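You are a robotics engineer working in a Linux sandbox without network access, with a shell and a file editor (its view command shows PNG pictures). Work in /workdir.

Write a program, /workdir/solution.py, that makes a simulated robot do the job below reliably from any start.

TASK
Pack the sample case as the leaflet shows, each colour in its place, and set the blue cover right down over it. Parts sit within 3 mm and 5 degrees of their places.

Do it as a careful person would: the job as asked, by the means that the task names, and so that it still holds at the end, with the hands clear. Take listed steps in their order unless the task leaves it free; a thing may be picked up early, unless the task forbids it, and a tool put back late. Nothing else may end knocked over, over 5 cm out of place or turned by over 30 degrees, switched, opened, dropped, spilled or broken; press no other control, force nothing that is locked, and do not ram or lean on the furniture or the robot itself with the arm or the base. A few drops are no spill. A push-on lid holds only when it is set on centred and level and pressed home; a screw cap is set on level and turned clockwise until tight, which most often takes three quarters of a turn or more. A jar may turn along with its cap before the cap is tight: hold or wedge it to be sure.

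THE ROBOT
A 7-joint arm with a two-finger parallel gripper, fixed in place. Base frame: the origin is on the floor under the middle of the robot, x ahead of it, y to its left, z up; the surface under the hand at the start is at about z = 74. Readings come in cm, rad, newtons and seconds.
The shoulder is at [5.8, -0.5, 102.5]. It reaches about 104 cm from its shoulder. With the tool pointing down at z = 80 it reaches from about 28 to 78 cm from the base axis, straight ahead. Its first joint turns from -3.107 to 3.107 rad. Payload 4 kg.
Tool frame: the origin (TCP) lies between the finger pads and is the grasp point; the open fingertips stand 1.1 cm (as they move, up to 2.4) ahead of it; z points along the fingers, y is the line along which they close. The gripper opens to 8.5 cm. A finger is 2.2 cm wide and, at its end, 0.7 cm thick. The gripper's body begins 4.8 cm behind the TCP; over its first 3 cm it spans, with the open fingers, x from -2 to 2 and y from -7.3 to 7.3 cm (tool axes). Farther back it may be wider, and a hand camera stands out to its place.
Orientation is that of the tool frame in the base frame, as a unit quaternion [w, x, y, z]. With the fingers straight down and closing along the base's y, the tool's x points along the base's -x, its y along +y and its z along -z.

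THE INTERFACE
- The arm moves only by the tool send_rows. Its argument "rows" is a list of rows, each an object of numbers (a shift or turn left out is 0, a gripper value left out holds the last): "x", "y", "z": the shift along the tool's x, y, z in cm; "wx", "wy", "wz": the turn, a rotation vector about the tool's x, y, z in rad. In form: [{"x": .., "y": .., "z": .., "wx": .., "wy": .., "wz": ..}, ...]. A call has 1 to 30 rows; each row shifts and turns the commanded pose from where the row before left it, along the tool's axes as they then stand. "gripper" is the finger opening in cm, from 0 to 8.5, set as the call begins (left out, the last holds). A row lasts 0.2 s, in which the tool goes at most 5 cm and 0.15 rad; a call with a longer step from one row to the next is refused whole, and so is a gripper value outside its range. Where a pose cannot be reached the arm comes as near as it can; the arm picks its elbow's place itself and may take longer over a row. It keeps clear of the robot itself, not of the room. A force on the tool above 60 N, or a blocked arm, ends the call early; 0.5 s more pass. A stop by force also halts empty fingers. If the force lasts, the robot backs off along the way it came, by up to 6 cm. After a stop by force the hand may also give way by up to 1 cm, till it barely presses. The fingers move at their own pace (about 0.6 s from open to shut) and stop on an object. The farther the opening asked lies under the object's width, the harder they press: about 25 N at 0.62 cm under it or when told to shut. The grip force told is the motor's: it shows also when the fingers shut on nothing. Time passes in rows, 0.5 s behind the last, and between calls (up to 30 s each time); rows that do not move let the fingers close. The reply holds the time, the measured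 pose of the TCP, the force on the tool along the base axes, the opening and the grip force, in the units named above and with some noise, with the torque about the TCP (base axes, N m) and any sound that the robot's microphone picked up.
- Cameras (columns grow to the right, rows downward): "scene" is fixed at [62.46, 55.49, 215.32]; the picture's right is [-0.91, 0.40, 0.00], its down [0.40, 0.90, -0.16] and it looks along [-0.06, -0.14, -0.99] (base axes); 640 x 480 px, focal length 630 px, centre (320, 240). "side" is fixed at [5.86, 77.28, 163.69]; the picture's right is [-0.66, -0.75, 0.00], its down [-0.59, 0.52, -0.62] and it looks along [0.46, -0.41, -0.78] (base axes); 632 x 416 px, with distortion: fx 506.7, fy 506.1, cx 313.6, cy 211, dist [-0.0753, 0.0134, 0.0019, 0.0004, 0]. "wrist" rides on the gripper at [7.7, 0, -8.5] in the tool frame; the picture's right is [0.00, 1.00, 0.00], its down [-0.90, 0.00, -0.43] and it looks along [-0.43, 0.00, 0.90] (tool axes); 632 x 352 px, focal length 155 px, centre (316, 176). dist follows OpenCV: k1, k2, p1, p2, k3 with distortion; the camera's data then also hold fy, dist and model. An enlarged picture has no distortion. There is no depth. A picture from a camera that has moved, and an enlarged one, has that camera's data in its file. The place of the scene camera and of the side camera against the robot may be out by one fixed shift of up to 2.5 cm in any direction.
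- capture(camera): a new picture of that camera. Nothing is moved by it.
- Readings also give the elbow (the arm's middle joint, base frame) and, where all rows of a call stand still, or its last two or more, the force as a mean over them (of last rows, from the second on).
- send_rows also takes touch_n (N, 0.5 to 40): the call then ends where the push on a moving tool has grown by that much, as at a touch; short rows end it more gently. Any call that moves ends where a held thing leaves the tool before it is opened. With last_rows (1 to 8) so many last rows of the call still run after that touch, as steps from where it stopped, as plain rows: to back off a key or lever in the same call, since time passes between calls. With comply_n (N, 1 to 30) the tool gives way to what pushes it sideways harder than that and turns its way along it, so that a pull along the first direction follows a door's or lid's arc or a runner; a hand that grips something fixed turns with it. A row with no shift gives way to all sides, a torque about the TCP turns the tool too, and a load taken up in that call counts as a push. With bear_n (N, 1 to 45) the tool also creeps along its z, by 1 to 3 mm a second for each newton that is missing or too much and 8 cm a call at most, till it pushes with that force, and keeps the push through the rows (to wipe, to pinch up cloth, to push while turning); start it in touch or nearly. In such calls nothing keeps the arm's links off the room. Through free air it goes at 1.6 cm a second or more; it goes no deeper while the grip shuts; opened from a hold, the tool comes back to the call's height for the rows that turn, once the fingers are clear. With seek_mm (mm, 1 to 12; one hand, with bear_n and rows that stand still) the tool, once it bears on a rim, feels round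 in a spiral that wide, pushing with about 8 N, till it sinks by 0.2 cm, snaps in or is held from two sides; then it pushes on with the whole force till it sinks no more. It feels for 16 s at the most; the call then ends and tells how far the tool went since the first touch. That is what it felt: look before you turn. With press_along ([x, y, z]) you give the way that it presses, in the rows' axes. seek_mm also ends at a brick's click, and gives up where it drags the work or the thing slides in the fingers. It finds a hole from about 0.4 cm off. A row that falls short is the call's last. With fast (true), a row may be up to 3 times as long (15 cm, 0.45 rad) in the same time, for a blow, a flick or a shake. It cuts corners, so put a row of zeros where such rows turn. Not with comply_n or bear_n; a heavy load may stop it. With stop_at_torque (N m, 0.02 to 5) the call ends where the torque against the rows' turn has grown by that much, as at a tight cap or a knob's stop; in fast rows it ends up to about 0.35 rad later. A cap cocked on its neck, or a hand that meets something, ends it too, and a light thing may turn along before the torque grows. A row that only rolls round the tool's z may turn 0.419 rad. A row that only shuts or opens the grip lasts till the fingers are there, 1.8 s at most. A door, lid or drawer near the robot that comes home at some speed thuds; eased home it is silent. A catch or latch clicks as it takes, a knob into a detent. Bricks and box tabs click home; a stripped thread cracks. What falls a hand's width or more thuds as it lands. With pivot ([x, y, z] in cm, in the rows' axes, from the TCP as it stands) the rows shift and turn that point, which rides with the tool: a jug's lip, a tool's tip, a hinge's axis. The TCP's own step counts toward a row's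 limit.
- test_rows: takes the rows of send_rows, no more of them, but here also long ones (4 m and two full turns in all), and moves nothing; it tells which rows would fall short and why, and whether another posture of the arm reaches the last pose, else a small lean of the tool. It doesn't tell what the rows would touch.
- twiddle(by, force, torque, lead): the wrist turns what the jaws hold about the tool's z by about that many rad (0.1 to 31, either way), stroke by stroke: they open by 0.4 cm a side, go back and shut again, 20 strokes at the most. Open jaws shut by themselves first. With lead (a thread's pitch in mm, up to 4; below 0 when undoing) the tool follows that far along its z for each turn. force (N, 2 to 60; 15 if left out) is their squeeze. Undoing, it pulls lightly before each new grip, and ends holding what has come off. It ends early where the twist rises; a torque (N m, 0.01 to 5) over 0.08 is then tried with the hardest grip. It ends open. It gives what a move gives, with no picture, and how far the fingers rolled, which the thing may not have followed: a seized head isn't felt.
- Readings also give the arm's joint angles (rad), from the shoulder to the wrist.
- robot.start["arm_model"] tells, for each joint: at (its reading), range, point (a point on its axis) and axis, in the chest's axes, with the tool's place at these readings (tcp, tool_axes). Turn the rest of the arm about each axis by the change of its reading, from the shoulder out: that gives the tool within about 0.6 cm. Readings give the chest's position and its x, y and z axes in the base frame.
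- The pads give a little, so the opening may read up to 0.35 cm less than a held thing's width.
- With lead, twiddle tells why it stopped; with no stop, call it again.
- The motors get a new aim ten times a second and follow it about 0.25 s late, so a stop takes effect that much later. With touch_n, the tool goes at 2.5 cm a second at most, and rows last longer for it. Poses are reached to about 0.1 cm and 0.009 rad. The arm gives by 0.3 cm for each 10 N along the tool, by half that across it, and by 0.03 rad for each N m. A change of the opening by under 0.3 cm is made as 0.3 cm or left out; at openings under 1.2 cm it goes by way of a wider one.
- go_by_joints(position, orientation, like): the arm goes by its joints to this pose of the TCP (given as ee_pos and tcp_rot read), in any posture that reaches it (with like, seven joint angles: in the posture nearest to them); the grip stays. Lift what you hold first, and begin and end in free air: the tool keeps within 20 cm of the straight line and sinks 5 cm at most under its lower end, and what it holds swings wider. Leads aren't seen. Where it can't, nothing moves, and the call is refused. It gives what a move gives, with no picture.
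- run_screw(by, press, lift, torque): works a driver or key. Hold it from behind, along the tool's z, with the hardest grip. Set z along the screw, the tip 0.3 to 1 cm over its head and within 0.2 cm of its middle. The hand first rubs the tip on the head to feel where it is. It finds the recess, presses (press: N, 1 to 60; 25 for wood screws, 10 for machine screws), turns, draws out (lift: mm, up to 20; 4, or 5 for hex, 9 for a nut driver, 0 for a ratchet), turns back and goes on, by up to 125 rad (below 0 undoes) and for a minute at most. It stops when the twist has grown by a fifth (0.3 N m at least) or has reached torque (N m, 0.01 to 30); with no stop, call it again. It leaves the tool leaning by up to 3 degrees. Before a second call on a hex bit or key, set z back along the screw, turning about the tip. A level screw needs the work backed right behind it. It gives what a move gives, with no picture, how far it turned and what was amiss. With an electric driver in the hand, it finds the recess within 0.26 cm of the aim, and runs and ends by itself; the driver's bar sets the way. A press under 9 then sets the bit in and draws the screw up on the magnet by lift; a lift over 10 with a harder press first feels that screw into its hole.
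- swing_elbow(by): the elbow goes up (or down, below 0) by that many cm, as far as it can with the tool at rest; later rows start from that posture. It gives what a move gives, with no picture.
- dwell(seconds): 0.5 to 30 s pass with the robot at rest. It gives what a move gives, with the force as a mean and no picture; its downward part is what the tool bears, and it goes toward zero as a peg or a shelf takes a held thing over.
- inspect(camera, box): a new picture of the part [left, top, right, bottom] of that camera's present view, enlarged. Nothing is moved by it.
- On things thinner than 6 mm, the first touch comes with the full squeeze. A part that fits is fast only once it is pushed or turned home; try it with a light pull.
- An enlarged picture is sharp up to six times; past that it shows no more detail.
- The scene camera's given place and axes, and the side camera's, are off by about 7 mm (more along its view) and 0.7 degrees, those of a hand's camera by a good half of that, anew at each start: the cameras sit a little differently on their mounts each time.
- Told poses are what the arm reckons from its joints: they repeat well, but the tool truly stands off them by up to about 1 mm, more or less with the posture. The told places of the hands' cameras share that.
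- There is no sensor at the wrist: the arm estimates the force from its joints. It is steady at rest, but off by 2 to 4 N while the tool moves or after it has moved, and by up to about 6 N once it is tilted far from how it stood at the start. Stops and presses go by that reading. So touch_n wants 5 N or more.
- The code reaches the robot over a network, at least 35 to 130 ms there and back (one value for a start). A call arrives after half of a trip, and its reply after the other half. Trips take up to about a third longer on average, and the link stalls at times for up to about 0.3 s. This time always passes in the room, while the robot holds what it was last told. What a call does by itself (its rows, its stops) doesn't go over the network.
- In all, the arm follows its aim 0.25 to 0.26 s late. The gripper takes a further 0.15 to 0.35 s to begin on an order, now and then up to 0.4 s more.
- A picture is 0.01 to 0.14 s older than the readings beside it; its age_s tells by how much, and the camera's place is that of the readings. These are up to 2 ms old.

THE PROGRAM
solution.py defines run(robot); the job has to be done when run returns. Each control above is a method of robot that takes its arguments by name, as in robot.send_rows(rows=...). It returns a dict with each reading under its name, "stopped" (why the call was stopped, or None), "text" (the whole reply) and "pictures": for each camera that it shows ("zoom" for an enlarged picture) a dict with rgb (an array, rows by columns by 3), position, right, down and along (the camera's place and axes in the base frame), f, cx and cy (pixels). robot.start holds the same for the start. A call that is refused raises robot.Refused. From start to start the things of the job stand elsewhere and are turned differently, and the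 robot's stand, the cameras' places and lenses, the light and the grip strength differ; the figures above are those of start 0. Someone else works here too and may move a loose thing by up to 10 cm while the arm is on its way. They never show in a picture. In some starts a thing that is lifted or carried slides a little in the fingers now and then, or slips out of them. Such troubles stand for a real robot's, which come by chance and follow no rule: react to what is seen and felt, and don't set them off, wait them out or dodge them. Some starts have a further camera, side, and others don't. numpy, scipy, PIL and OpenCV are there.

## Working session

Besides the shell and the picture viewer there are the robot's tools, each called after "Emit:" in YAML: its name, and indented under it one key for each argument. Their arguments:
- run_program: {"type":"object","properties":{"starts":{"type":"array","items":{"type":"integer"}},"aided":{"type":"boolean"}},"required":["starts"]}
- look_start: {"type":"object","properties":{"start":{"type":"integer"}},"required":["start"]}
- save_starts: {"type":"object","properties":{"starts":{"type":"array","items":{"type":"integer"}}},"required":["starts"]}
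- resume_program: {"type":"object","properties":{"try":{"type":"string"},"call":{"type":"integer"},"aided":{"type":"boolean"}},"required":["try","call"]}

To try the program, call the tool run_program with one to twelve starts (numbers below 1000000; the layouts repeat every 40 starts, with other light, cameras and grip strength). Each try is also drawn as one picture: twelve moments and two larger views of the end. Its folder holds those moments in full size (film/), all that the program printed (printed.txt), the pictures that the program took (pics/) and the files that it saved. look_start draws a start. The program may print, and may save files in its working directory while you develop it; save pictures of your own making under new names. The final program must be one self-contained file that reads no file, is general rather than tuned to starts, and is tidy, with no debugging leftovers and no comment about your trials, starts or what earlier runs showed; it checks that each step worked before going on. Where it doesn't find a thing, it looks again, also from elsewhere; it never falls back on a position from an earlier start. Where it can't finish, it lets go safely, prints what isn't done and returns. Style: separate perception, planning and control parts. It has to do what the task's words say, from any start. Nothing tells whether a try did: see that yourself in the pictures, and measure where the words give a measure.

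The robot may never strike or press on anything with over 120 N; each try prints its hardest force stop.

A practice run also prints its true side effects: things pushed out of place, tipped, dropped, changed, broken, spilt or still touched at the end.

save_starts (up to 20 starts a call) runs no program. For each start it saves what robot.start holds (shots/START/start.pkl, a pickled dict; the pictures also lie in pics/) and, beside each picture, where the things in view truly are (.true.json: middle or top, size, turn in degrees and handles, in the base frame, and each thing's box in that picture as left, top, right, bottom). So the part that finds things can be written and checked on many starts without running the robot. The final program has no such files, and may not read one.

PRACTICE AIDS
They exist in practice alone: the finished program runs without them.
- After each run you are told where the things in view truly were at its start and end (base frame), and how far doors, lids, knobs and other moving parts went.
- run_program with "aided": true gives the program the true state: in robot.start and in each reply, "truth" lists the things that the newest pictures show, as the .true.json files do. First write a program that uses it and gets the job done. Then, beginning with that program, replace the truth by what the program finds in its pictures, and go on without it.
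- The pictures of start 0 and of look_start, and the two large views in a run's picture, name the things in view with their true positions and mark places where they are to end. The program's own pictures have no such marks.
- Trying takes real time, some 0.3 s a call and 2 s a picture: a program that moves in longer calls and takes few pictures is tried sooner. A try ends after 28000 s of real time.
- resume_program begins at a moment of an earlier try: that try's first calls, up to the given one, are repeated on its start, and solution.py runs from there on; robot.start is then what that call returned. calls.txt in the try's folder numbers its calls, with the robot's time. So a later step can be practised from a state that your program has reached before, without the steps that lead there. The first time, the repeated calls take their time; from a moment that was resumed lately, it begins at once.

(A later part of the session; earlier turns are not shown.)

```bash
cd /workdir && cat src/d_scene.py
```

```text
# =============================================================================
# Perception: what is where
# =============================================================================

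ON_ITS_SIDE = turn((np.pi / 2, 0, 0))
# How a thing may rest on a level face: its frame, and the turn after which it looks the same.
RESTS = {
    "case": [(np.eye(4), 2 * np.pi)], "leaflet": [(np.eye(4), 2 * np.pi)],
    "rack": [(np.eye(4), np.pi)], "cover": [(np.eye(4), np.pi)],
    "bobbin": [(np.eye(4), 0), (pose(SIZES["bobbin"][0] / 2 * UP, ON_ITS_SIDE), np.pi)],
    "reel": [(np.eye(4), 0), (pose(SIZES["reel"][0] / 2 * UP, ON_ITS_SIDE), np.pi)],
    "card": [(np.eye(4), np.pi), (pose(SIZES["card"][1] / 2 * UP, ON_ITS_SIDE), 2 * np.pi)]}
SURE = 0.4                                      # the merit from which a fit is believed
# For the check of a packed thing: the spread of its fit, and how far from its place it may be.
PART_LIMITS = (0.25, 0.25, 0.25, 0.07, 0.07, 0.07)
SEAT_CHECKS = {"bobbin": ((0.05, 0.05, 0.15, 0.03, 0.03, 0.001), PART_LIMITS),
               "card": ((0.08, 0.08, 0.15, 0.06, 0.01, 0.02), PART_LIMITS),
               "reel": ((0.05, 0.05, 0.15, 0.01, 0.01, 0.001), PART_LIMITS),
               "cover": ((0.3, 0.3, 0.3, 0.02, 0.02, 0.03), (1.0, 1.0, 0.35, 0.03, 0.02, 0.08))}


def equivalents(kind, frame, overturned=False):
    """The frames in which a thing looks just as it does in frame."""
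    frames = [frame @ upright((0, 0, 0), yaw) for yaw in
              np.linspace(0, 2 * np.pi, 24 if kind in LABELS else 2, endpoint=False)]
    if overturned and kind in LABELS:
        frames += [f @ pose(SIZES[kind][2] * UP, np.diag([1.0, -1, -1])) for f in frames]
    return frames


def best_order(colours, names):
    """The order of the names that suits the colours best, and its lead over the next best."""
    misses = {name: [-np.log(likeness(colour, name)) for colour in colours] for name in names}
    costs = sorted((sum(misses[name][i] for i, name in enumerate(order)), order)
                   for order in permutations(names))
    return costs[0][1], costs[1][0] - costs[0][0]


def attitudes(kind):
    """Turns that cover, coarsely, every way in which a thing may have come to rest."""
    most, leans, spins = {"card": (1.57, 80, 24), "cover": (0.6, 25, 64)}.get(kind, (1.57, 150, 1))
    rest, period = RESTS[kind][-1 if kind == "card" else 0]
    for k in range(leans):
        lean = np.arccos(1 - (1 - np.cos(most)) * k / (leans - 1))
        axes = turn(lean * np.array([np.cos(2.4 * k), np.sin(2.4 * k), 0]))
        for spin in np.arange(0, max(period, 0.01), 2 * np.pi / spins):
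            yield pose(axes=axes @ turn(spin * UP) @ rest[:3, :3])


def crossing(first, second):
    """The point nearest to two lines, each given by two points, and the gap between them."""
    ways = np.array([first[1] - first[0], second[0] - second[1]])
    along = np.linalg.lstsq(ways.T, second[0] - first[0], rcond=None)[0]
    ends = first[0] + along[0] * ways[0], second[0] - along[1] * ways[1]
    return (ends[0] + ends[1]) / 2, np.linalg.norm(ends[0] - ends[1])


def candidates(view, shape, rest, period, spots, step):
    """Scored poses of a shape that rests somewhere on a grid of spots."""
    resting = shape.moved(rest)
    shade, _, swatch = resting.swatches[0]
    hub = swatch[:, :3].mean(0)
    size = np.linalg.norm(resting.edges[:, :2] - hub[:2], axis=1).max()
    yaws = np.linspace(0, period, max(1, int(period * size / step / 1.6)), endpoint=False)
    frames = [upright((0, 0, 0), yaw) @ pose((-hub[0], -hub[1], 0)) @ rest for yaw in yaws]
    share = view.sample(view.likeness(shade), view.project(spots + hub[2] * UP))
    share = cv2.GaussianBlur(share, (0, 0), min(0.3 * size, 2.0) / step)
    count, labels = cv2.connectedComponents((share > 0.25).astype(np.uint8))
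    patches = sorted(range(1, count), key=lambda label: -share[labels == label].max())
    return [entry for label in patches[:8]
            for entry in hunt(view, shape, frames, spots[labels == label], step, count=2)]


class Scene:
    """What is known of the things on the table."""

    def __init__(self):
        self.table = NOMINAL_TABLE
        self.area = None                        # half planes round the part of the table in use
        self.leaflet, self.case = Thing("leaflet"), Thing("case")
        self.cover, self.rack = Thing("cover"), Thing("rack")
        self.parts = [Thing(kind, colour) for kind in PALETTE for colour in PALETTE[kind]]
        self.things = [self.leaflet, self.case, self.cover, self.rack, *self.parts]

    def solids(self, *left_out):
        left_out += tuple(part for part in self.parts if part.lost)
        return [solid for thing in self.things if thing not in left_out
                for solid in thing.solids()]

    def still_to_pack(self):
        """The things that are not in their places yet, in the leaflet's order."""
        parts = sorted(self.parts, key=lambda part: (list(PALETTE).index(part.kind), part.seat or 0))
        return [thing for thing in (*parts, self.cover) if not thing.packed]

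    def riders(self, thing):
        return [other for other in self.things if other.packed and thing is self.case]

    def covered_by(self, thing):
        return [part for part in self.parts if part.packed and thing is self.cover]

    def put(self, thing, frame):
        for rider in self.riders(thing):
            rider.frame = frame @ inverse(thing.frame) @ rider.frame
        thing.frame, thing.lost = frame, False

    def rack_seats(self):
        return [upright((x, 0, RACK_FLOOR), np.pi / 2) for x in RACK_SLOTS]

    def free_rack_seat(self):
        cards = [part.frame[:3, 3] for part in self.parts if part.kind == "card"]
        return max(self.rack_seats(), key=lambda seat: np.linalg.norm(
            cards - (self.rack.frame @ seat)[:3, 3], axis=1).min())

    def _looks(self, thing):
        """The thing's shape with what it carries, and the solids of all else."""
        shape, riders = thing.shape, self.riders(thing)
        for rider in riders:
            shape += rider.shape.moved(inverse(thing.frame) @ rider.frame)
        if thing is self.rack:
            for seat in self.rack_seats():
                shape += shape_of("card").moved(seat)
            riders = [part for part in self.parts if part.kind == "card"]
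        return shape, self.solids(thing, *riders)

    def _named(self, view, thing, frame):
        """Whether the thing's colour suits what is seen at frame better than its fellows'."""
        if not thing.colour:
            return True
        placed, hiding = thing.shape.moved(frame), [*self.solids(thing), *view.screens]
        points = view.shown(placed.swatches[0][2], placed, hiding)
        points = points[view.frames(points)]
        if not len(points):
            return False
        colour = view.colour_at(points)
        return max(PALETTE[thing.kind], key=lambda name: likeness(colour, name)) == thing.colour

    def _fit_resting(self, views, thing, frame, reach, slack):
        shape, others = self._looks(thing)
        middle = place(frame, shape.solids[0].frame[:3, 3])
        return fit(views, shape, frame, (1, 1, slack, 0.02 * slack, 0.02 * slack, 0.2), others,
                   reach, pose(middle))

    def _sightings(self, views, thing, near, radius):
        """What looks like the thing resting on the table, best first: score, frame and view."""
        shape, _ = self._looks(thing)
        ticks = np.arange(-radius, radius, thing.grain)
        middle = (0, 0) if near is None else near[:2]
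        spots = np.dstack([*np.meshgrid(middle[0] + ticks, middle[1] + ticks),
                           np.full((len(ticks),) * 2, self.table)])
        found = []
        for view in views:
            shown = view.frames(spots[::8, ::8], -40) & (
                np.linalg.norm(spots[::8, ::8] - view.eye, axis=2) < 90)
            if shown.any():
                rows, columns = (slice(max(0, 8 * k.min() - 8), 8 * k.max() + 8)
                                 for k in np.nonzero(shown))
                found += [(score, frame, view) for rest, period in RESTS[thing.kind]
                          for score, frame in candidates(view, shape, rest, period,
                                                         spots[rows, columns], thing.grain)]
        return sorted(found, key=lambda entry: -entry[0])

    def can_rest(self, thing, frame):
        """Whether the thing, at frame, would lie on something, and not inside anything."""
        skin = place(frame, skin_of(thing.shape.solids, 1.5))
        height = skin[:, 2].min() - self.table
        if thing not in self.parts:
            return height > -1.0
        gap = clearance(skin, self.solids(thing, self.leaflet))
        return (height > -1.0 and -0.75 < gap and min(height, gap) < 0.8
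                and clearance(skin, self.leaflet.solids()) > -0.2)

    def search(self, views, thing, near=None, radius=110.0, slack=0.05, sure=SURE):
        """Find a thing that rests on the table. slack is the doubt about the camera's height."""
        best = None
        for _, frame, view in self._sightings(views, thing, near, radius)[:6]:
            result = self._fit_resting([view], thing, frame, 1.5 * thing.grain, slack)
            if (result.merit > (best.merit if best else sure) and result.in_view > 0.5
                    and self._named(view, thing, result.frame)
                    and self.can_rest(thing, result.frame)):
                best = result
        if best:
            self.put(thing, best.frame)
        return best

    def suspects(self, view, thing, near=None, radius=110.0):
        """Points, likeliest first, in line with which the view may show a thing that has fallen."""
        lookalikes = [solid for other in self.things if other is not thing
                      and (other.colour == thing.colour or other in (self.leaflet, self.cover))
                      for solid in other.solids() if (other.colour or "blue") == (thing.colour or "blue")]
        points = []
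        for score, frame, _ in self._sightings([view], thing, near, radius):
            point = place(frame, thing.middle)
            if (score > 0.1 and view.frames(point) and view.unhidden(point[None], lookalikes, -0.3)[0]
                    and all(np.linalg.norm(point - other) > 2.5 for other in points)):
                points.append(point)
        return points

    def search_fallen(self, views, thing, near):
        """Find a thing that lies near a point in any way at all, from views of several sides."""
        lines = [[(view.eye, point) for point in self.suspects(view, thing, near, 16.0)[:3]]
                 for view in views]
        meetings = [(gap + i + j, point) for first, second in permutations(lines, 2)
                    for (i, a), (j, b) in product(enumerate(first), enumerate(second))
                    for point, gap in [crossing(a, b)] if gap < 10 * thing.grain
                    and self.table - 1.5 < point[2] < self.table + 16]
        tried = []
        for _, point in sorted(meetings, key=lambda meeting: meeting[0]):
            if len(tried) < 3 and all(np.linalg.norm(point - other) > 2.0 for other in tried):
                tried.append(point)
                result = self._fit_fallen(views, thing, point)
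                if result:
                    self.put(thing, result.frame)
                    return result
        return None

    def _fit_fallen(self, views, thing, point):
        shape, others, grain = thing.shape, self.solids(thing), 1.2 * thing.grain
        ticks = grain * np.arange(-7, 8)
        shifts = point + lattice(ticks, ticks, [0]) @ views[0].frame[:3, :3].T
        frames = [attitude @ pose(-thing.middle) for attitude in attitudes(thing.kind)]
        rated = []
        for _, frame in hunt(views[0], shape, frames, shifts, grain, (), 150, 0.1):
            placed, middle = shape.moved(frame), place(frame, thing.middle)
            depths = np.outer(1.3 * ticks, unit(middle - views[0].eye))
            scores = sum(np.sqrt(colour_match(view, placed, depths))
                         * edge_match(view, placed, depths, 0.7 * grain) for view in views)
            rated.append((scores.max(), pose(depths[scores.argmax()]) @ frame))
        results = []
        for _, frame in sorted(rated, key=lambda entry: -entry[0])[:12]:
            for reach in (2.0 * grain, 0.8 * grain):
                result = fit(views, shape, frame, (1, 1, 1, 0.2, 0.2, 0.2), others, reach,
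                             pose(place(frame, thing.middle)))
                frame = result.frame
            if (result.merit > SURE and result.support > 0.55 and self.can_rest(thing, frame)
                    and self._named(views[0], thing, frame)):
                results.append(result)
        return max(results, key=lambda result: result.merit, default=None)

    def search_all(self, views, things, slack):
        """Search for the things, and tell which of them are still missing."""
        for thing in things:
            if thing.frame is None and thing.kind == "card" and self.rack.frame is not None:
                self.search_rack(views)
            elif thing.frame is None:
                self.search(views, thing, slack=slack)
        return [thing for thing in things if thing.frame is None]

    def search_rack(self, views):
        """Tell which card stands in which slot of the rack."""
        seats = [self.rack.frame @ seat for seat in self.rack_seats()]
        colours = []
        for seat in seats:
            points = place(seat, lattice((-1.5, -0.5, 0.5, 1.5), [0], (4.6, 5.0, 5.4)))
            shown = [view for view in views if view.frames(points).all()]
            if not shown:
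                return
            colours.append(max(shown, key=lambda v: unit(v.eye - points[0])[2]).colour_at(points))
        order, _ = best_order(colours, PALETTE["card"])
        for card in self.parts:
            if card.kind == "card":
                self.put(card, seats[order.index(card.colour)])

    def share_in_view(self, view, thing, also=()):
        shape, others = self._looks(thing)
        points, _, _, seen = view.outline(shape.moved(thing.frame), [*others, *also, *view.screens])
        return (seen & view.frames(points)).sum() / max(len(points), 1)

    def confirm(self, view, thing, reach=0.6):
        """Look for a thing where it is thought to be, and bring that up to date if it is there."""
        if thing.kind == "card" and lean_of(thing.frame) < 0.3:
            result = fit([view], thing.shape, thing.frame, (0.3, 0.15, 0.03, 0.06, 0.01, 0.04),
                         self.solids(thing), reach)
        else:
            result = self._fit_resting([view], thing, thing.frame, reach, 0.03)
        if result.support < 0.5 or result.merit < SURE:
            return None
        self.put(thing, result.frame)
        return result

    def refine(self, view, thing):
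        """Sharpen the place of a thing that was just seen, from a close view of a bit of it."""
        shape, others = self._looks(thing)
        result = fit([view], shape, thing.frame, (0.15, 0.15, 0.01, 0.0003, 0.0003, 0.004), others, 0.3)
        if result.support < 0.5:
            return None
        self.put(thing, result.frame)
        return result

    def seated(self, views, thing):
        """Whether a thing is seen in its place in the case. Its frame is brought up to date."""
        seat = min(equivalents(thing.kind, self.case.frame @ thing.seat_in_case()),
                   key=lambda frame: np.abs(frame - thing.frame).max())
        spread, limits = SEAT_CHECKS[thing.kind]
        result = fit(views, thing.shape, seat, spread,
                     self.solids(thing, *self.covered_by(thing)), 0.5)
        if result.support < 0.5 or result.colour < 0.3:
            return False
        thing.frame = result.frame
        return (np.abs(step_between(seat, result.frame)) < limits).all()

    def in_hand(self, view, thing, grasp):
        """Where a held thing is: as it was grasped, unless the picture shows it has slid."""
        expected = view.hand @ inverse(grasp.hand)
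        pads = pose(place(expected, grasp.contact), view.hand[:3, :3])
        level = pose(pads[:3, 3], hand_axes(hand_angles(pads)[0], 0))
        steady = fit([view], thing.shape, expected, (0.1, 0.05, 0.01, 0.01, 0.004, 0.01), (),
                     0.25, level)
        loose_spread = (0.4, 0.05, 0.4, 0.015, 0.15, 0.015)
        loose = fit([view], thing.shape, expected, loose_spread, (), 0.5, pads)
        if max(steady.support, loose.support) < 0.7:
            ticks = np.arange(-2.0, 2.1, 0.2)
            shifts = lattice(ticks, [0], ticks) @ pads[:3, :3].T
            frames = [nudged(pads, np.r_[0, 0, 0, 0, angle, 0]) @ inverse(pads) @ expected
                      for angle in np.arange(-0.6, 0.61, 0.06)]
            for _, frame in hunt(view, thing.shape, frames, shifts, 0.2, view.screens, 3):
                other = fit([view], thing.shape, frame, loose_spread, (), 0.3, pads)
                loose = max(loose, other, key=lambda result: result.support)
        return steady if steady.support > loose.support - 0.08 else loose

    def read_leaflet(self, views):
        """Give each part the place that the leaflet draws it in. Tells whether that was clear."""
        result = fit(views, self.leaflet.shape, self.leaflet.frame,
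                     (1, 1, 0.3, 0.02, 0.01, 0.05), (), 0.8)
        if result.support < 0.7:
            return False
        self.leaflet.frame = result.frame
        sheet, grid = result.frame @ SHEET_ON_EASEL, lattice(*[np.linspace(-1, 1, 7)] * 2, [0])
        for kind, (spots, half) in SHEET_PARTS.items():
            colours = []
            for spot in spots:
                points = place(sheet, grid * (*half, 0) + (*spot, 0))
                shown = [view for view in views
                         if (view.frames(points) & view.unhidden(points, view.screens)).all()]
                if not shown:
                    return False
                colours.append(max(shown, key=lambda view: view.focal).colour_at(points))
            order, lead = best_order(colours, PALETTE[kind])
            if lead < 1.0:
                return False
            for part in self.parts:
                if part.kind == kind:
                    part.seat = order.index(part.colour)
        return True


def calibrate(views, scene):
    """The hand camera's true seat, the table's height and the case's pose, from several views."""
    shape, others = scene.case.shape, scene.solids(scene.case)
    sightings = []
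    for view in views:
        result = fit([view], shape, scene.case.frame, (2, 2, 2, 0.05, 0.05, 0.1), others, 1.0)
        result = fit([view], shape, result.frame, (2, 2, 2, 0.05, 0.05, 0.1), others, 0.2)
        if result.support > 0.6 and result.in_view > 0.5:
            doubt = result.doubt + np.diag([0.04] * 3 + [0.0015] * 3) ** 2
            sightings.append((view.told, inverse(view.frame) @ result.frame,
                              np.linalg.inv(np.linalg.cholesky(doubt))))
    if len(sightings) < 3:
        return None

    def misfit(values):
        case = upright(values[6:9], values[9])
        errors = [weight @ step_between(case, nudged(told, values[:6]) @ seen)
                  for told, seen, weight in sightings]
        return np.r_[np.ravel(errors), values[:6] / ([0.6] * 3 + [0.01] * 3), (values[8] - NOMINAL_TABLE) / 0.15]

    guess = np.r_[np.zeros(6), scene.case.frame[:3, 3], yaw_of(scene.case.frame)]
    solution = least_squares(misfit, guess, loss="soft_l1", f_scale=2.0)
    return solution.x[:6], upright(solution.x[6:9], solution.x[9]), np.abs(solution.fun).max()
```

```bash
cd /workdir && cat src/e_plan.py src/f_grasp.py
```

```text
# =============================================================================
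# Planning
# =============================================================================


class Arm:
    """Reach and joint angles of the arm, reckoned with its elbow up."""
    LOW = np.array([-2.9, -2.0, -1.0, 0.33, -2.0, 0.25, -2.85])
    HIGH = np.array([2.9, 2.0, 1.0, 2.42, 2.0, 1.95, 2.85])

    def __init__(self, start):
        model = start["arm_model"]
        joints = np.array(model["point"])
        self.shoulder = np.array([*joints[0, :2], joints[1, 2]]) + start["chest position"]
        self.upper = np.linalg.norm(joints[3] - joints[1])
        self.fore = np.linalg.norm(joints[5] - joints[3])
        self.hand = np.linalg.norm(joints[5] - model["tcp"])

    def polar(self, point):
        x, y = point[:2] - self.shoulder[:2]
        return np.hypot(x, y), np.arctan2(y, x)

    def point(self, radius, azimuth, height):
        return np.array([self.shoulder[0] + radius * np.cos(azimuth),
                         self.shoulder[1] + radius * np.sin(azimuth), height])

    def drawn_in(self, frame, most, least=0.0):
        radius, azimuth = self.polar(frame[:3, 3])
        return pose(self.point(np.clip(radius, least, most), azimuth, frame[2, 3]), frame[:3, :3])

    def joints(self, frames):
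        frames = np.asarray(frames).reshape(-1, 4, 4)
        tool_y, tool_z = frames[:, :3, 1], frames[:, :3, 2]
        wrist = frames[:, :3, 3] - self.hand * tool_z - self.shoulder
        span = np.linalg.norm(wrist, axis=1)
        swing = np.arctan2(wrist[:, 1], wrist[:, 0])
        elbow = np.arccos(np.clip((span ** 2 - self.upper ** 2 - self.fore ** 2)
                                  / (2 * self.upper * self.fore), -1, 1))
        lift = np.arccos(wrist[:, 2] / span) - np.arctan2(self.fore * np.sin(elbow),
                                                          self.upper + self.fore * np.cos(elbow))
        slope = lift + elbow
        forearm = np.stack([np.sin(slope) * np.cos(swing), np.sin(slope) * np.sin(swing),
                            np.cos(slope)], 1)
        sideways = np.stack([-np.sin(swing), np.cos(swing), 0 * swing], 1)
        bend = np.arccos(np.clip((forearm * tool_z).sum(1), -1, 1))
        hinge = unit(np.cross(forearm, tool_z))
        twist = np.arctan2((np.cross(hinge, sideways) * forearm).sum(1), (hinge * sideways).sum(1))
        roll = np.arctan2((np.cross(hinge, tool_y) * tool_z).sum(1), -(hinge * tool_y).sum(1))
        return np.stack([swing, lift, 0 * swing, elbow, twist, bend, roll], 1)

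    def ease(self, frames):
        """The least room that any joint has left at any of the frames; below 0 is out of reach."""
        return self.eases(frames).min()

    def eases(self, frames):
        joints = self.joints(frames)
        return np.minimum(joints - self.LOW, self.HIGH - joints).min(1)

    def follows(self, frames, slack=0.12):
        jumps = np.abs(np.diff(self.joints(frames), axis=0))
        eases = self.eases(frames)
        return eases.min() > min(-slack, eases[0] - 0.01, eases[-1] - 0.01) and (jumps < 1.0).all()


@cache
def finger_skin(opening):
    return skin_of(finger_solids(opening), 0.75)


@cache
def body_skin(opening):
    return skin_of(body_solids(opening) + CAMERA_SOLIDS, 1.6)


def hand_skin(opening):
    opening = round(opening, 1)
    return np.vstack([finger_skin(opening)[::3], body_skin(opening)])


def line(start, end, stride, twist=0.12):
    """Frames along the straight way from start (left out) to end."""
    step = step_between(start, end)
    count = int(np.ceil(max(np.linalg.norm(step[:3]) / stride,
                            np.linalg.norm(step[3:]) / twist, 1)))
    return [nudged(start, step * i / count) for i in range(1, count + 1)]


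def eased(start, end):
    """Frames along the straight way from start to end, in small steps at first."""
    step = step_between(start, end)
    length, gone, frames = np.linalg.norm(step[:3]), 0.0, []
    while gone < length:
        gone = min(gone + np.clip(0.5 * gone, 0.4, 2.0), length)
        frames.append(nudged(start, step * gone / length))
    return frames


def aloft(frame, skin, floor):
    """The frame, raised if need be until all of skin is above floor."""
    return raised(frame, max(0.0, floor - frame[2, 3] - (skin @ frame[2, :3]).min()))


def sweeps(arm, start, end):
    """The ways round the shoulder from start to end: one for each sense of the wrist's turn."""
    first, last = (np.array([*arm.polar(f[:3, 3]), f[2, 3], *hand_angles(f)]) for f in (start, end))
    change = last - first
    change[3] = wrap(change[3])
    for spin in (change[3], change[3] - np.copysign(2 * np.pi, change[3])):
        change[3] = spin
        length = np.linalg.norm([change[0], change[1] * max(first[0], last[0]), change[2]])
        count = int(np.ceil(max(length / 3.0, np.linalg.norm(change[3:]) / 0.11, 1)))
        states = [first + change * i / count for i in range(1, count + 1)]
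        yield [pose(arm.point(*state[:3]), hand_axes(*state[3:])) for state in states]


def routes(arm, start, end, skin, obstacles, floor):
    """Lists of frames that lead round the shoulder from start to end, with skin above floor.

    The direct way comes first, then those nearer to the shoulder, then those with the hand upright.
    """
    floor = min(floor, place(start, skin)[:, 2].min())

    def detour(frame, limit, levelled):
        if levelled:
            frame = pose(frame[:3, 3], hand_axes(hand_angles(frame)[0], 0))
        return aloft(arm.drawn_in(frame, limit, 36 if levelled else 0), skin, floor)

    def through(stops):
        frames = [start]
        for stop in stops:
            if np.abs(stop - frames[-1]).max() > 1e-6:
                ways = ([aloft(frame, skin, floor) for frame in way]
                        for way in sweeps(arm, frames[-1], stop))
                way = next((way for way in ways if arm.follows([frames[-1], *way])), None)
                if way is None:
                    return None
                frames += way
        return frames[1:]

    needed = min(1.2, min(clearance(place(frame, skin), obstacles) for frame in (start, end)) - 0.2)
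    radius = max(arm.polar(frame[:3, 3])[0] for frame in (start, end))
    for levelled, limit in product((False, True), (200, 72, 66, 60, 52, 44)):
        if limit == 200 or limit < radius:
            frames = through([detour(start, limit, levelled), detour(end, limit, levelled), end])
            if frames and clearance(np.array([place(f, skin) for f in frames]), obstacles) > needed:
                yield frames


def viewpoints(arm, points, distance, obstacles, floor, facing=UP, spin=np.pi):
    """Hand frames, best first, from which the hand camera has a clear view of the points.

    The camera is to stand about distance from them in the direction facing. spin is the
    wanted yaw of the hand, counted from the way out from the shoulder.
    """
    middle = points.mean(0)
    azimuth = arm.polar(middle)[1]
    options = []
    for swivel, tilt, slope in product(np.radians(np.arange(-165, 166, 15)),
                                       np.radians(np.arange(-70, 31, 10)), (-0.65, -0.4, -0.15)):
        frame = pose(axes=hand_axes(azimuth + np.pi + swivel, tilt))
        sight = (frame @ MOUNT)[:3, :3] @ unit(np.array([0, slope, 1]))
        frame[:3, 3] = middle - distance * sight - place(frame, MOUNT[:3, 3])
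        local = place(inverse(frame @ MOUNT), points)
        slopes = local[:, :2] / np.maximum(local[:, 2:], 1e-2)
        cut_off = (np.abs(slopes[:, 0]) > 1.5) | (slopes[:, 1] < -1.05) | (slopes[:, 1] > 0.14)
        options.append((3 * cut_off.mean() + np.linalg.norm(sight + facing)
                        + 0.3 * abs(np.pi + swivel - spin) + 0.2 * abs(slope + 0.4), frame))
    skin = hand_skin(8.5)
    for _, frame in sorted(options, key=lambda option: option[0]):
        shell = place(frame, skin)
        if (arm.ease(frame) > 0.05 and shell[:, 2].min() > floor
                and clearance(shell, obstacles) > 3.0):
            yield frame


@dataclass(eq=False)
class Grasp:
    """A way to hold a thing. hand is the hand's frame in the thing's frame."""
    hand: np.ndarray
    contact: np.ndarray     # the point of the thing that lies between the pads
    width: float
    approach: float         # the opening on the way to the thing
    release: float          # the opening to let go with
    cost: float


@dataclass
class Grip:
    """A family of grasps with the pads on the same two faces of a thing."""
    axes: np.ndarray        # the turn from the thing's frame to one where the pads close along y
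    width: float
    approach: float
    release: float
    bites: tuple            # heights of the contact, each with how far the fingertips pass it
    cost: float = 0.0
    tilts: range = None     # in degrees; for things that have fallen over
    shifts: tuple = (0.0,)  # of the contact, along x


ACROSS, EDGEWAYS, END_TO_END = np.eye(3), turn(np.pi / 2 * UP), ON_ITS_SIDE
UPRIGHT, FROM_THE_SIDE, ALL_ROUND = range(-70, 31, 5), range(-120, -59, 15), range(-180, 180, 15)
HANDLE_BITES = ((8.2, 0.85), (8.45, 0.6), (8.6, 0.4))
GRIPS = {
    "bobbin": [Grip(ACROSS, 2.6, 4.6, 3.3, ((4.0, 1.3), (4.0, 0.7), (3.7, 0.3))),
               Grip(ACROSS, 2.5, 3.4, 3.4, ((2.6, 0.9), (2.6, 0.4), (4.1, 0.6)), 4.0, FROM_THE_SIDE),
               Grip(END_TO_END, 5.2, 6.2, 6.2, ((2.6, 0.9), (2.6, 0.2)), 5.0, range(1), (0, 0.8))],
    "reel": [Grip(ACROSS, 5.4, 7.2, 6.1, ((1.2, 0.8), (1.4, 0.6), (1.6, 0.4))),
             Grip(ACROSS, 5.4, 6.0, 6.0, ((1.6, 0.4),), 3.0, shifts=(0, -0.7, 0.7))],
    "card": [Grip(ACROSS, 0.7, 2.3, 1.25, ((4.7, 0.9), (4.8, 0.5))),
             Grip(EDGEWAYS, 5.0, 6.6, 5.7, ((4.5, 1.0), (4.3, 0.4), (3.9, -0.4), (3.7, -0.7)), 3.0),
             Grip(EDGEWAYS, 5.0, 5.7, 5.7, ((3.3, 0.1), (5.1, 0.1), (0.8, 0.1)), 8.0, ALL_ROUND),
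             Grip(END_TO_END, 5.6, 6.3, 6.3, ((2.8, 0.1),), 9.0, ALL_ROUND, (0, -2.0, 2.0))],
    "cover": [Grip(ACROSS, 1.8, 4.2, 3.2, HANDLE_BITES),
              Grip(EDGEWAYS, 7.0, 8.5, 8.2, HANDLE_BITES, 0.6)]}
HOVER = 9.0


@cache
def grasps_of(kind):
    grasps = []
    for grip in GRIPS[kind]:
        for (rank, (height, bite)), tilt, shift in product(enumerate(grip.bites),
                                                           grip.tilts or UPRIGHT, grip.shifts):
            axes, contact = grip.axes @ hand_axes(0, np.radians(tilt)), np.array([shift, 0, height])
            slant = 0 if grip.tilts else (abs(tilt) / 40) ** 1.5 * (1 + (tilt > 0))
            grasps.append(Grasp(pose(contact - (fingertip(grip.width) - bite) * axes[:, 2], axes),
                                contact, grip.width, grip.approach, grip.release,
                                grip.cost + 0.35 * rank + slant + 0.3 * abs(shift)))
    return sorted(grasps, key=lambda grasp: grasp.cost)


def centred(hold, grasp):
    """A thing's frame in the hand's frame, as the closing pads will leave it."""
    planned = inverse(grasp.hand)
    contact = place(hold, grasp.contact) * (1, 0, 1)
    squared = np.cross(hold[:3, :3] @ planned[1, :3], (0, 1, 0))
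    axes = turn(squared) @ hold[:3, :3]
    return pose(contact - axes @ grasp.contact, axes)


class Planner:
    """Chooses how to hold a thing so that it can be both picked up and set down."""

    def __init__(self, arm, scene):
        self.arm, self.scene = arm, scene

    def _room(self, hand, grasp, opening, thing_frame, thing):
        """The least gap that the fingers and the hand leave, on their way down and closing."""
        table, others = self.scene.table, self.scene.solids(thing, *self.scene.covered_by(thing))
        own = [solid.moved(thing_frame) for solid in thing.shape.solids]
        tips = place(hand, finger_skin(grasp.width))
        fingers, body = place(hand, finger_skin(opening)), place(hand, body_skin(opening))
        below = min(tips[:, 2].min() - table + 0.1, (body[:, 2].min() - table) / 3)
        if below < 0.3:
            return below - 0.3
        falling = np.vstack([fingers + lift * UP for lift in (0, 1.5, 3)])
        if (thing.kind == "cover" and own[0].distance(tips).min() < 0.2
                or clearance(falling, own) < 0.1):
            return -1.0
        beside = [solid for solid in others if solid.frame[2, 3] > table + DECK + 0.5]
        low = [solid for solid in others if solid.frame[2, 3] <= table + DECK + 0.5]
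        return min(clearance(np.vstack([tips, falling]), beside),
                   3 * clearance(np.vstack([tips, falling]), low) - 0.4,
                   clearance(np.vstack([body, body + HOVER * UP]), others + own) - 0.4)

    def best_stance(self, thing, grasp, frames, picking=False):
        """Of the thing's frames, the one where the hand takes the grasp most easily: cost, frame."""
        opening = grasp.approach if picking else grasp.release
        hands = np.array(frames) @ grasp.hand
        above = hands + pose(HOVER * UP) - np.eye(4)
        eases = np.minimum(self.arm.eases(hands), self.arm.eases(above))
        costs = (3 * np.maximum(0.3 - eases, 0) + 0.08 * np.abs(self.arm.joints(hands)[:, 6])
                 + 1.5 * np.arccos(np.clip(-hands[:, 2, 2], -1, 1)) ** 4 + 8 * hands[:, 2, 1] ** 2)
        best = np.inf, None
        for k in np.argsort(costs):
            if eases[k] > -0.1 and abs(hands[k, 2, 1]) < 0.65 and costs[k] < best[0]:
                room = self._room(hands[k], grasp, opening, frames[k], thing)
                cost = costs[k] + 1.2 * np.exp(-room / 0.5)
                if room > 0.05 and cost < best[0]:
                    best = cost, frames[k]
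        return best

    def sidelong(self, thing, grasp, over):
        """A hand frame near over from which the camera sees the case past the thing it holds."""
        load = [solid.moved(inverse(grasp.hand)) for solid in thing.shape.solids]
        screens = load + body_solids(grasp.width)[:6]
        skin = np.vstack([skin_of(load, 3.0), hand_skin(grasp.width)])
        deck = place(self.scene.case.frame, lattice(np.linspace(-12, 12, 7), (-7, -2, 2, 7), [DECK]))
        options = []
        for reach, way in product((14, 19, 24), spokes(12)):
            frame = pose(over[:3, 3] + reach * way, over[:3, :3])
            if self.arm.ease(frame) > 0 and clearance(place(frame, skin),
                                                      self.scene.leaflet.solids()) > 2:
                points = place(inverse(frame), deck)
                local = place(inverse(MOUNT), points)
                seen = (np.abs(local[:, :2]) < (1.9, 1.1) * local[:, 2:]).all(1)
                for solid in screens:
                    seen &= ~solid.hides(MOUNT[:3, 3], points, 0.3)
                options.append((min(seen.mean(), 0.7) - 0.01 * reach, frame))
        return max(options, key=lambda option: option[0])[1] if options else over

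    def transfer(self, thing, goal):
        """The cheapest grasp that brings a thing straight to goal, and the thing's frame for it."""
        starts, goals = equivalents(thing.kind, thing.frame, True), equivalents(thing.kind, goal)
        least, best = np.inf, None
        for grasp in grasps_of(thing.kind):
            if grasp.cost < least:
                taking, taken = self.best_stance(thing, grasp, starts, picking=True)
                if grasp.cost + taking < least:
                    cost = grasp.cost + taking + self.best_stance(thing, grasp, goals)[0]
                    if cost < least:
                        least, best = cost, (grasp, taken)
        return best

    def _free_spots(self, thing):
        """The handiest few spots of the table with room for the thing: its frames at each."""
        scene, picked = self.scene, []
        others = scene.solids(thing)
        for rest, period in RESTS[thing.kind][:1 if thing.kind == "reel" else None]:
            skin, spots = place(rest, skin_of(thing.shape.solids, 3.0)), []
            for radius, azimuth in product(range(40, 80, 4), np.arange(-2, 2, 0.08)):
                spot, rooms = self.arm.point(radius, azimuth, scene.table), {}
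                for yaw in np.arange(0, max(period, 0.1), np.pi / 8):
                    points = place(upright(spot, yaw), skin)
                    if (points[:, :2] @ scene.area[:, :2].T + scene.area[:, 2] < 0).all():
                        rooms[yaw] = clearance(points, others)
                frames = [upright(spot, yaw) @ rest for yaw in rooms if rooms[yaw] > 2.0]
                if frames:
                    spots.append((abs(radius - 57) / 5 - min(max(rooms.values()), 8), spot, frames))
            spots.sort(key=lambda entry: entry[0])
            for _ in range(6):
                if spots:
                    picked.append(spots[0][2])
                    spots = [e for e in spots if np.linalg.norm(e[1] - spots[0][1]) > 8]
        return picked

    def parking(self, thing, grasp):
        """The frames of a free spot where the thing can be set down as it is held."""
        for spot in self._free_spots(thing):
            frames = [f for frame in spot for f in equivalents(thing.kind, frame, True)]
            if self.best_stance(thing, grasp, frames)[1] is not None:
                return frames
        raise Trouble(f"there is no room to set the {thing} down")

    def _usable(self, thing, grasps, frames, picking=False):
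        """Those of the grasps that suit the thing in one of the frames: cost, grasp and frame."""
        frames = [f for frame in frames for f in equivalents(thing.kind, frame, True)]
        for before, grasp, *_ in grasps:
            cost, frame = self.best_stance(thing, grasp, frames, picking)
            if frame is not None:
                yield before + cost, grasp, frame

    def stopover(self, thing, goal):
        """A move to a free spot that leads on to goal: the grasp, and the thing's two frames.

        If no one such move is enough, it leads on to a spot where the thing can stand upright.
        """
        def cheapest(options):
            return sorted(options, key=lambda option: option[0])

        grasps, spots = [(g.cost, g) for g in grasps_of(thing.kind)], self._free_spots(thing)
        takings = cheapest(self._usable(thing, grasps, [thing.frame], True))
        for goals in ([goal], sum(spots[:2], [])) if takings and spots else ():
            settings = cheapest(self._usable(thing, grasps, goals))
            for spot in spots:
                ways = []
                for frame in spot:
                    there = next(self._usable(thing, takings, [frame]), None)
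                    onward = there and next(self._usable(thing, settings, [frame], True), None)
                    if onward:
                        ways.append((there[0] + onward[0], there[1], frame))
                if ways:
                    _, grasp, frame = cheapest(ways)[0]
                    return grasp, next(t[2] for t in takings if t[1] is grasp), frame
        raise Trouble(f"the {thing} is out of reach")
```

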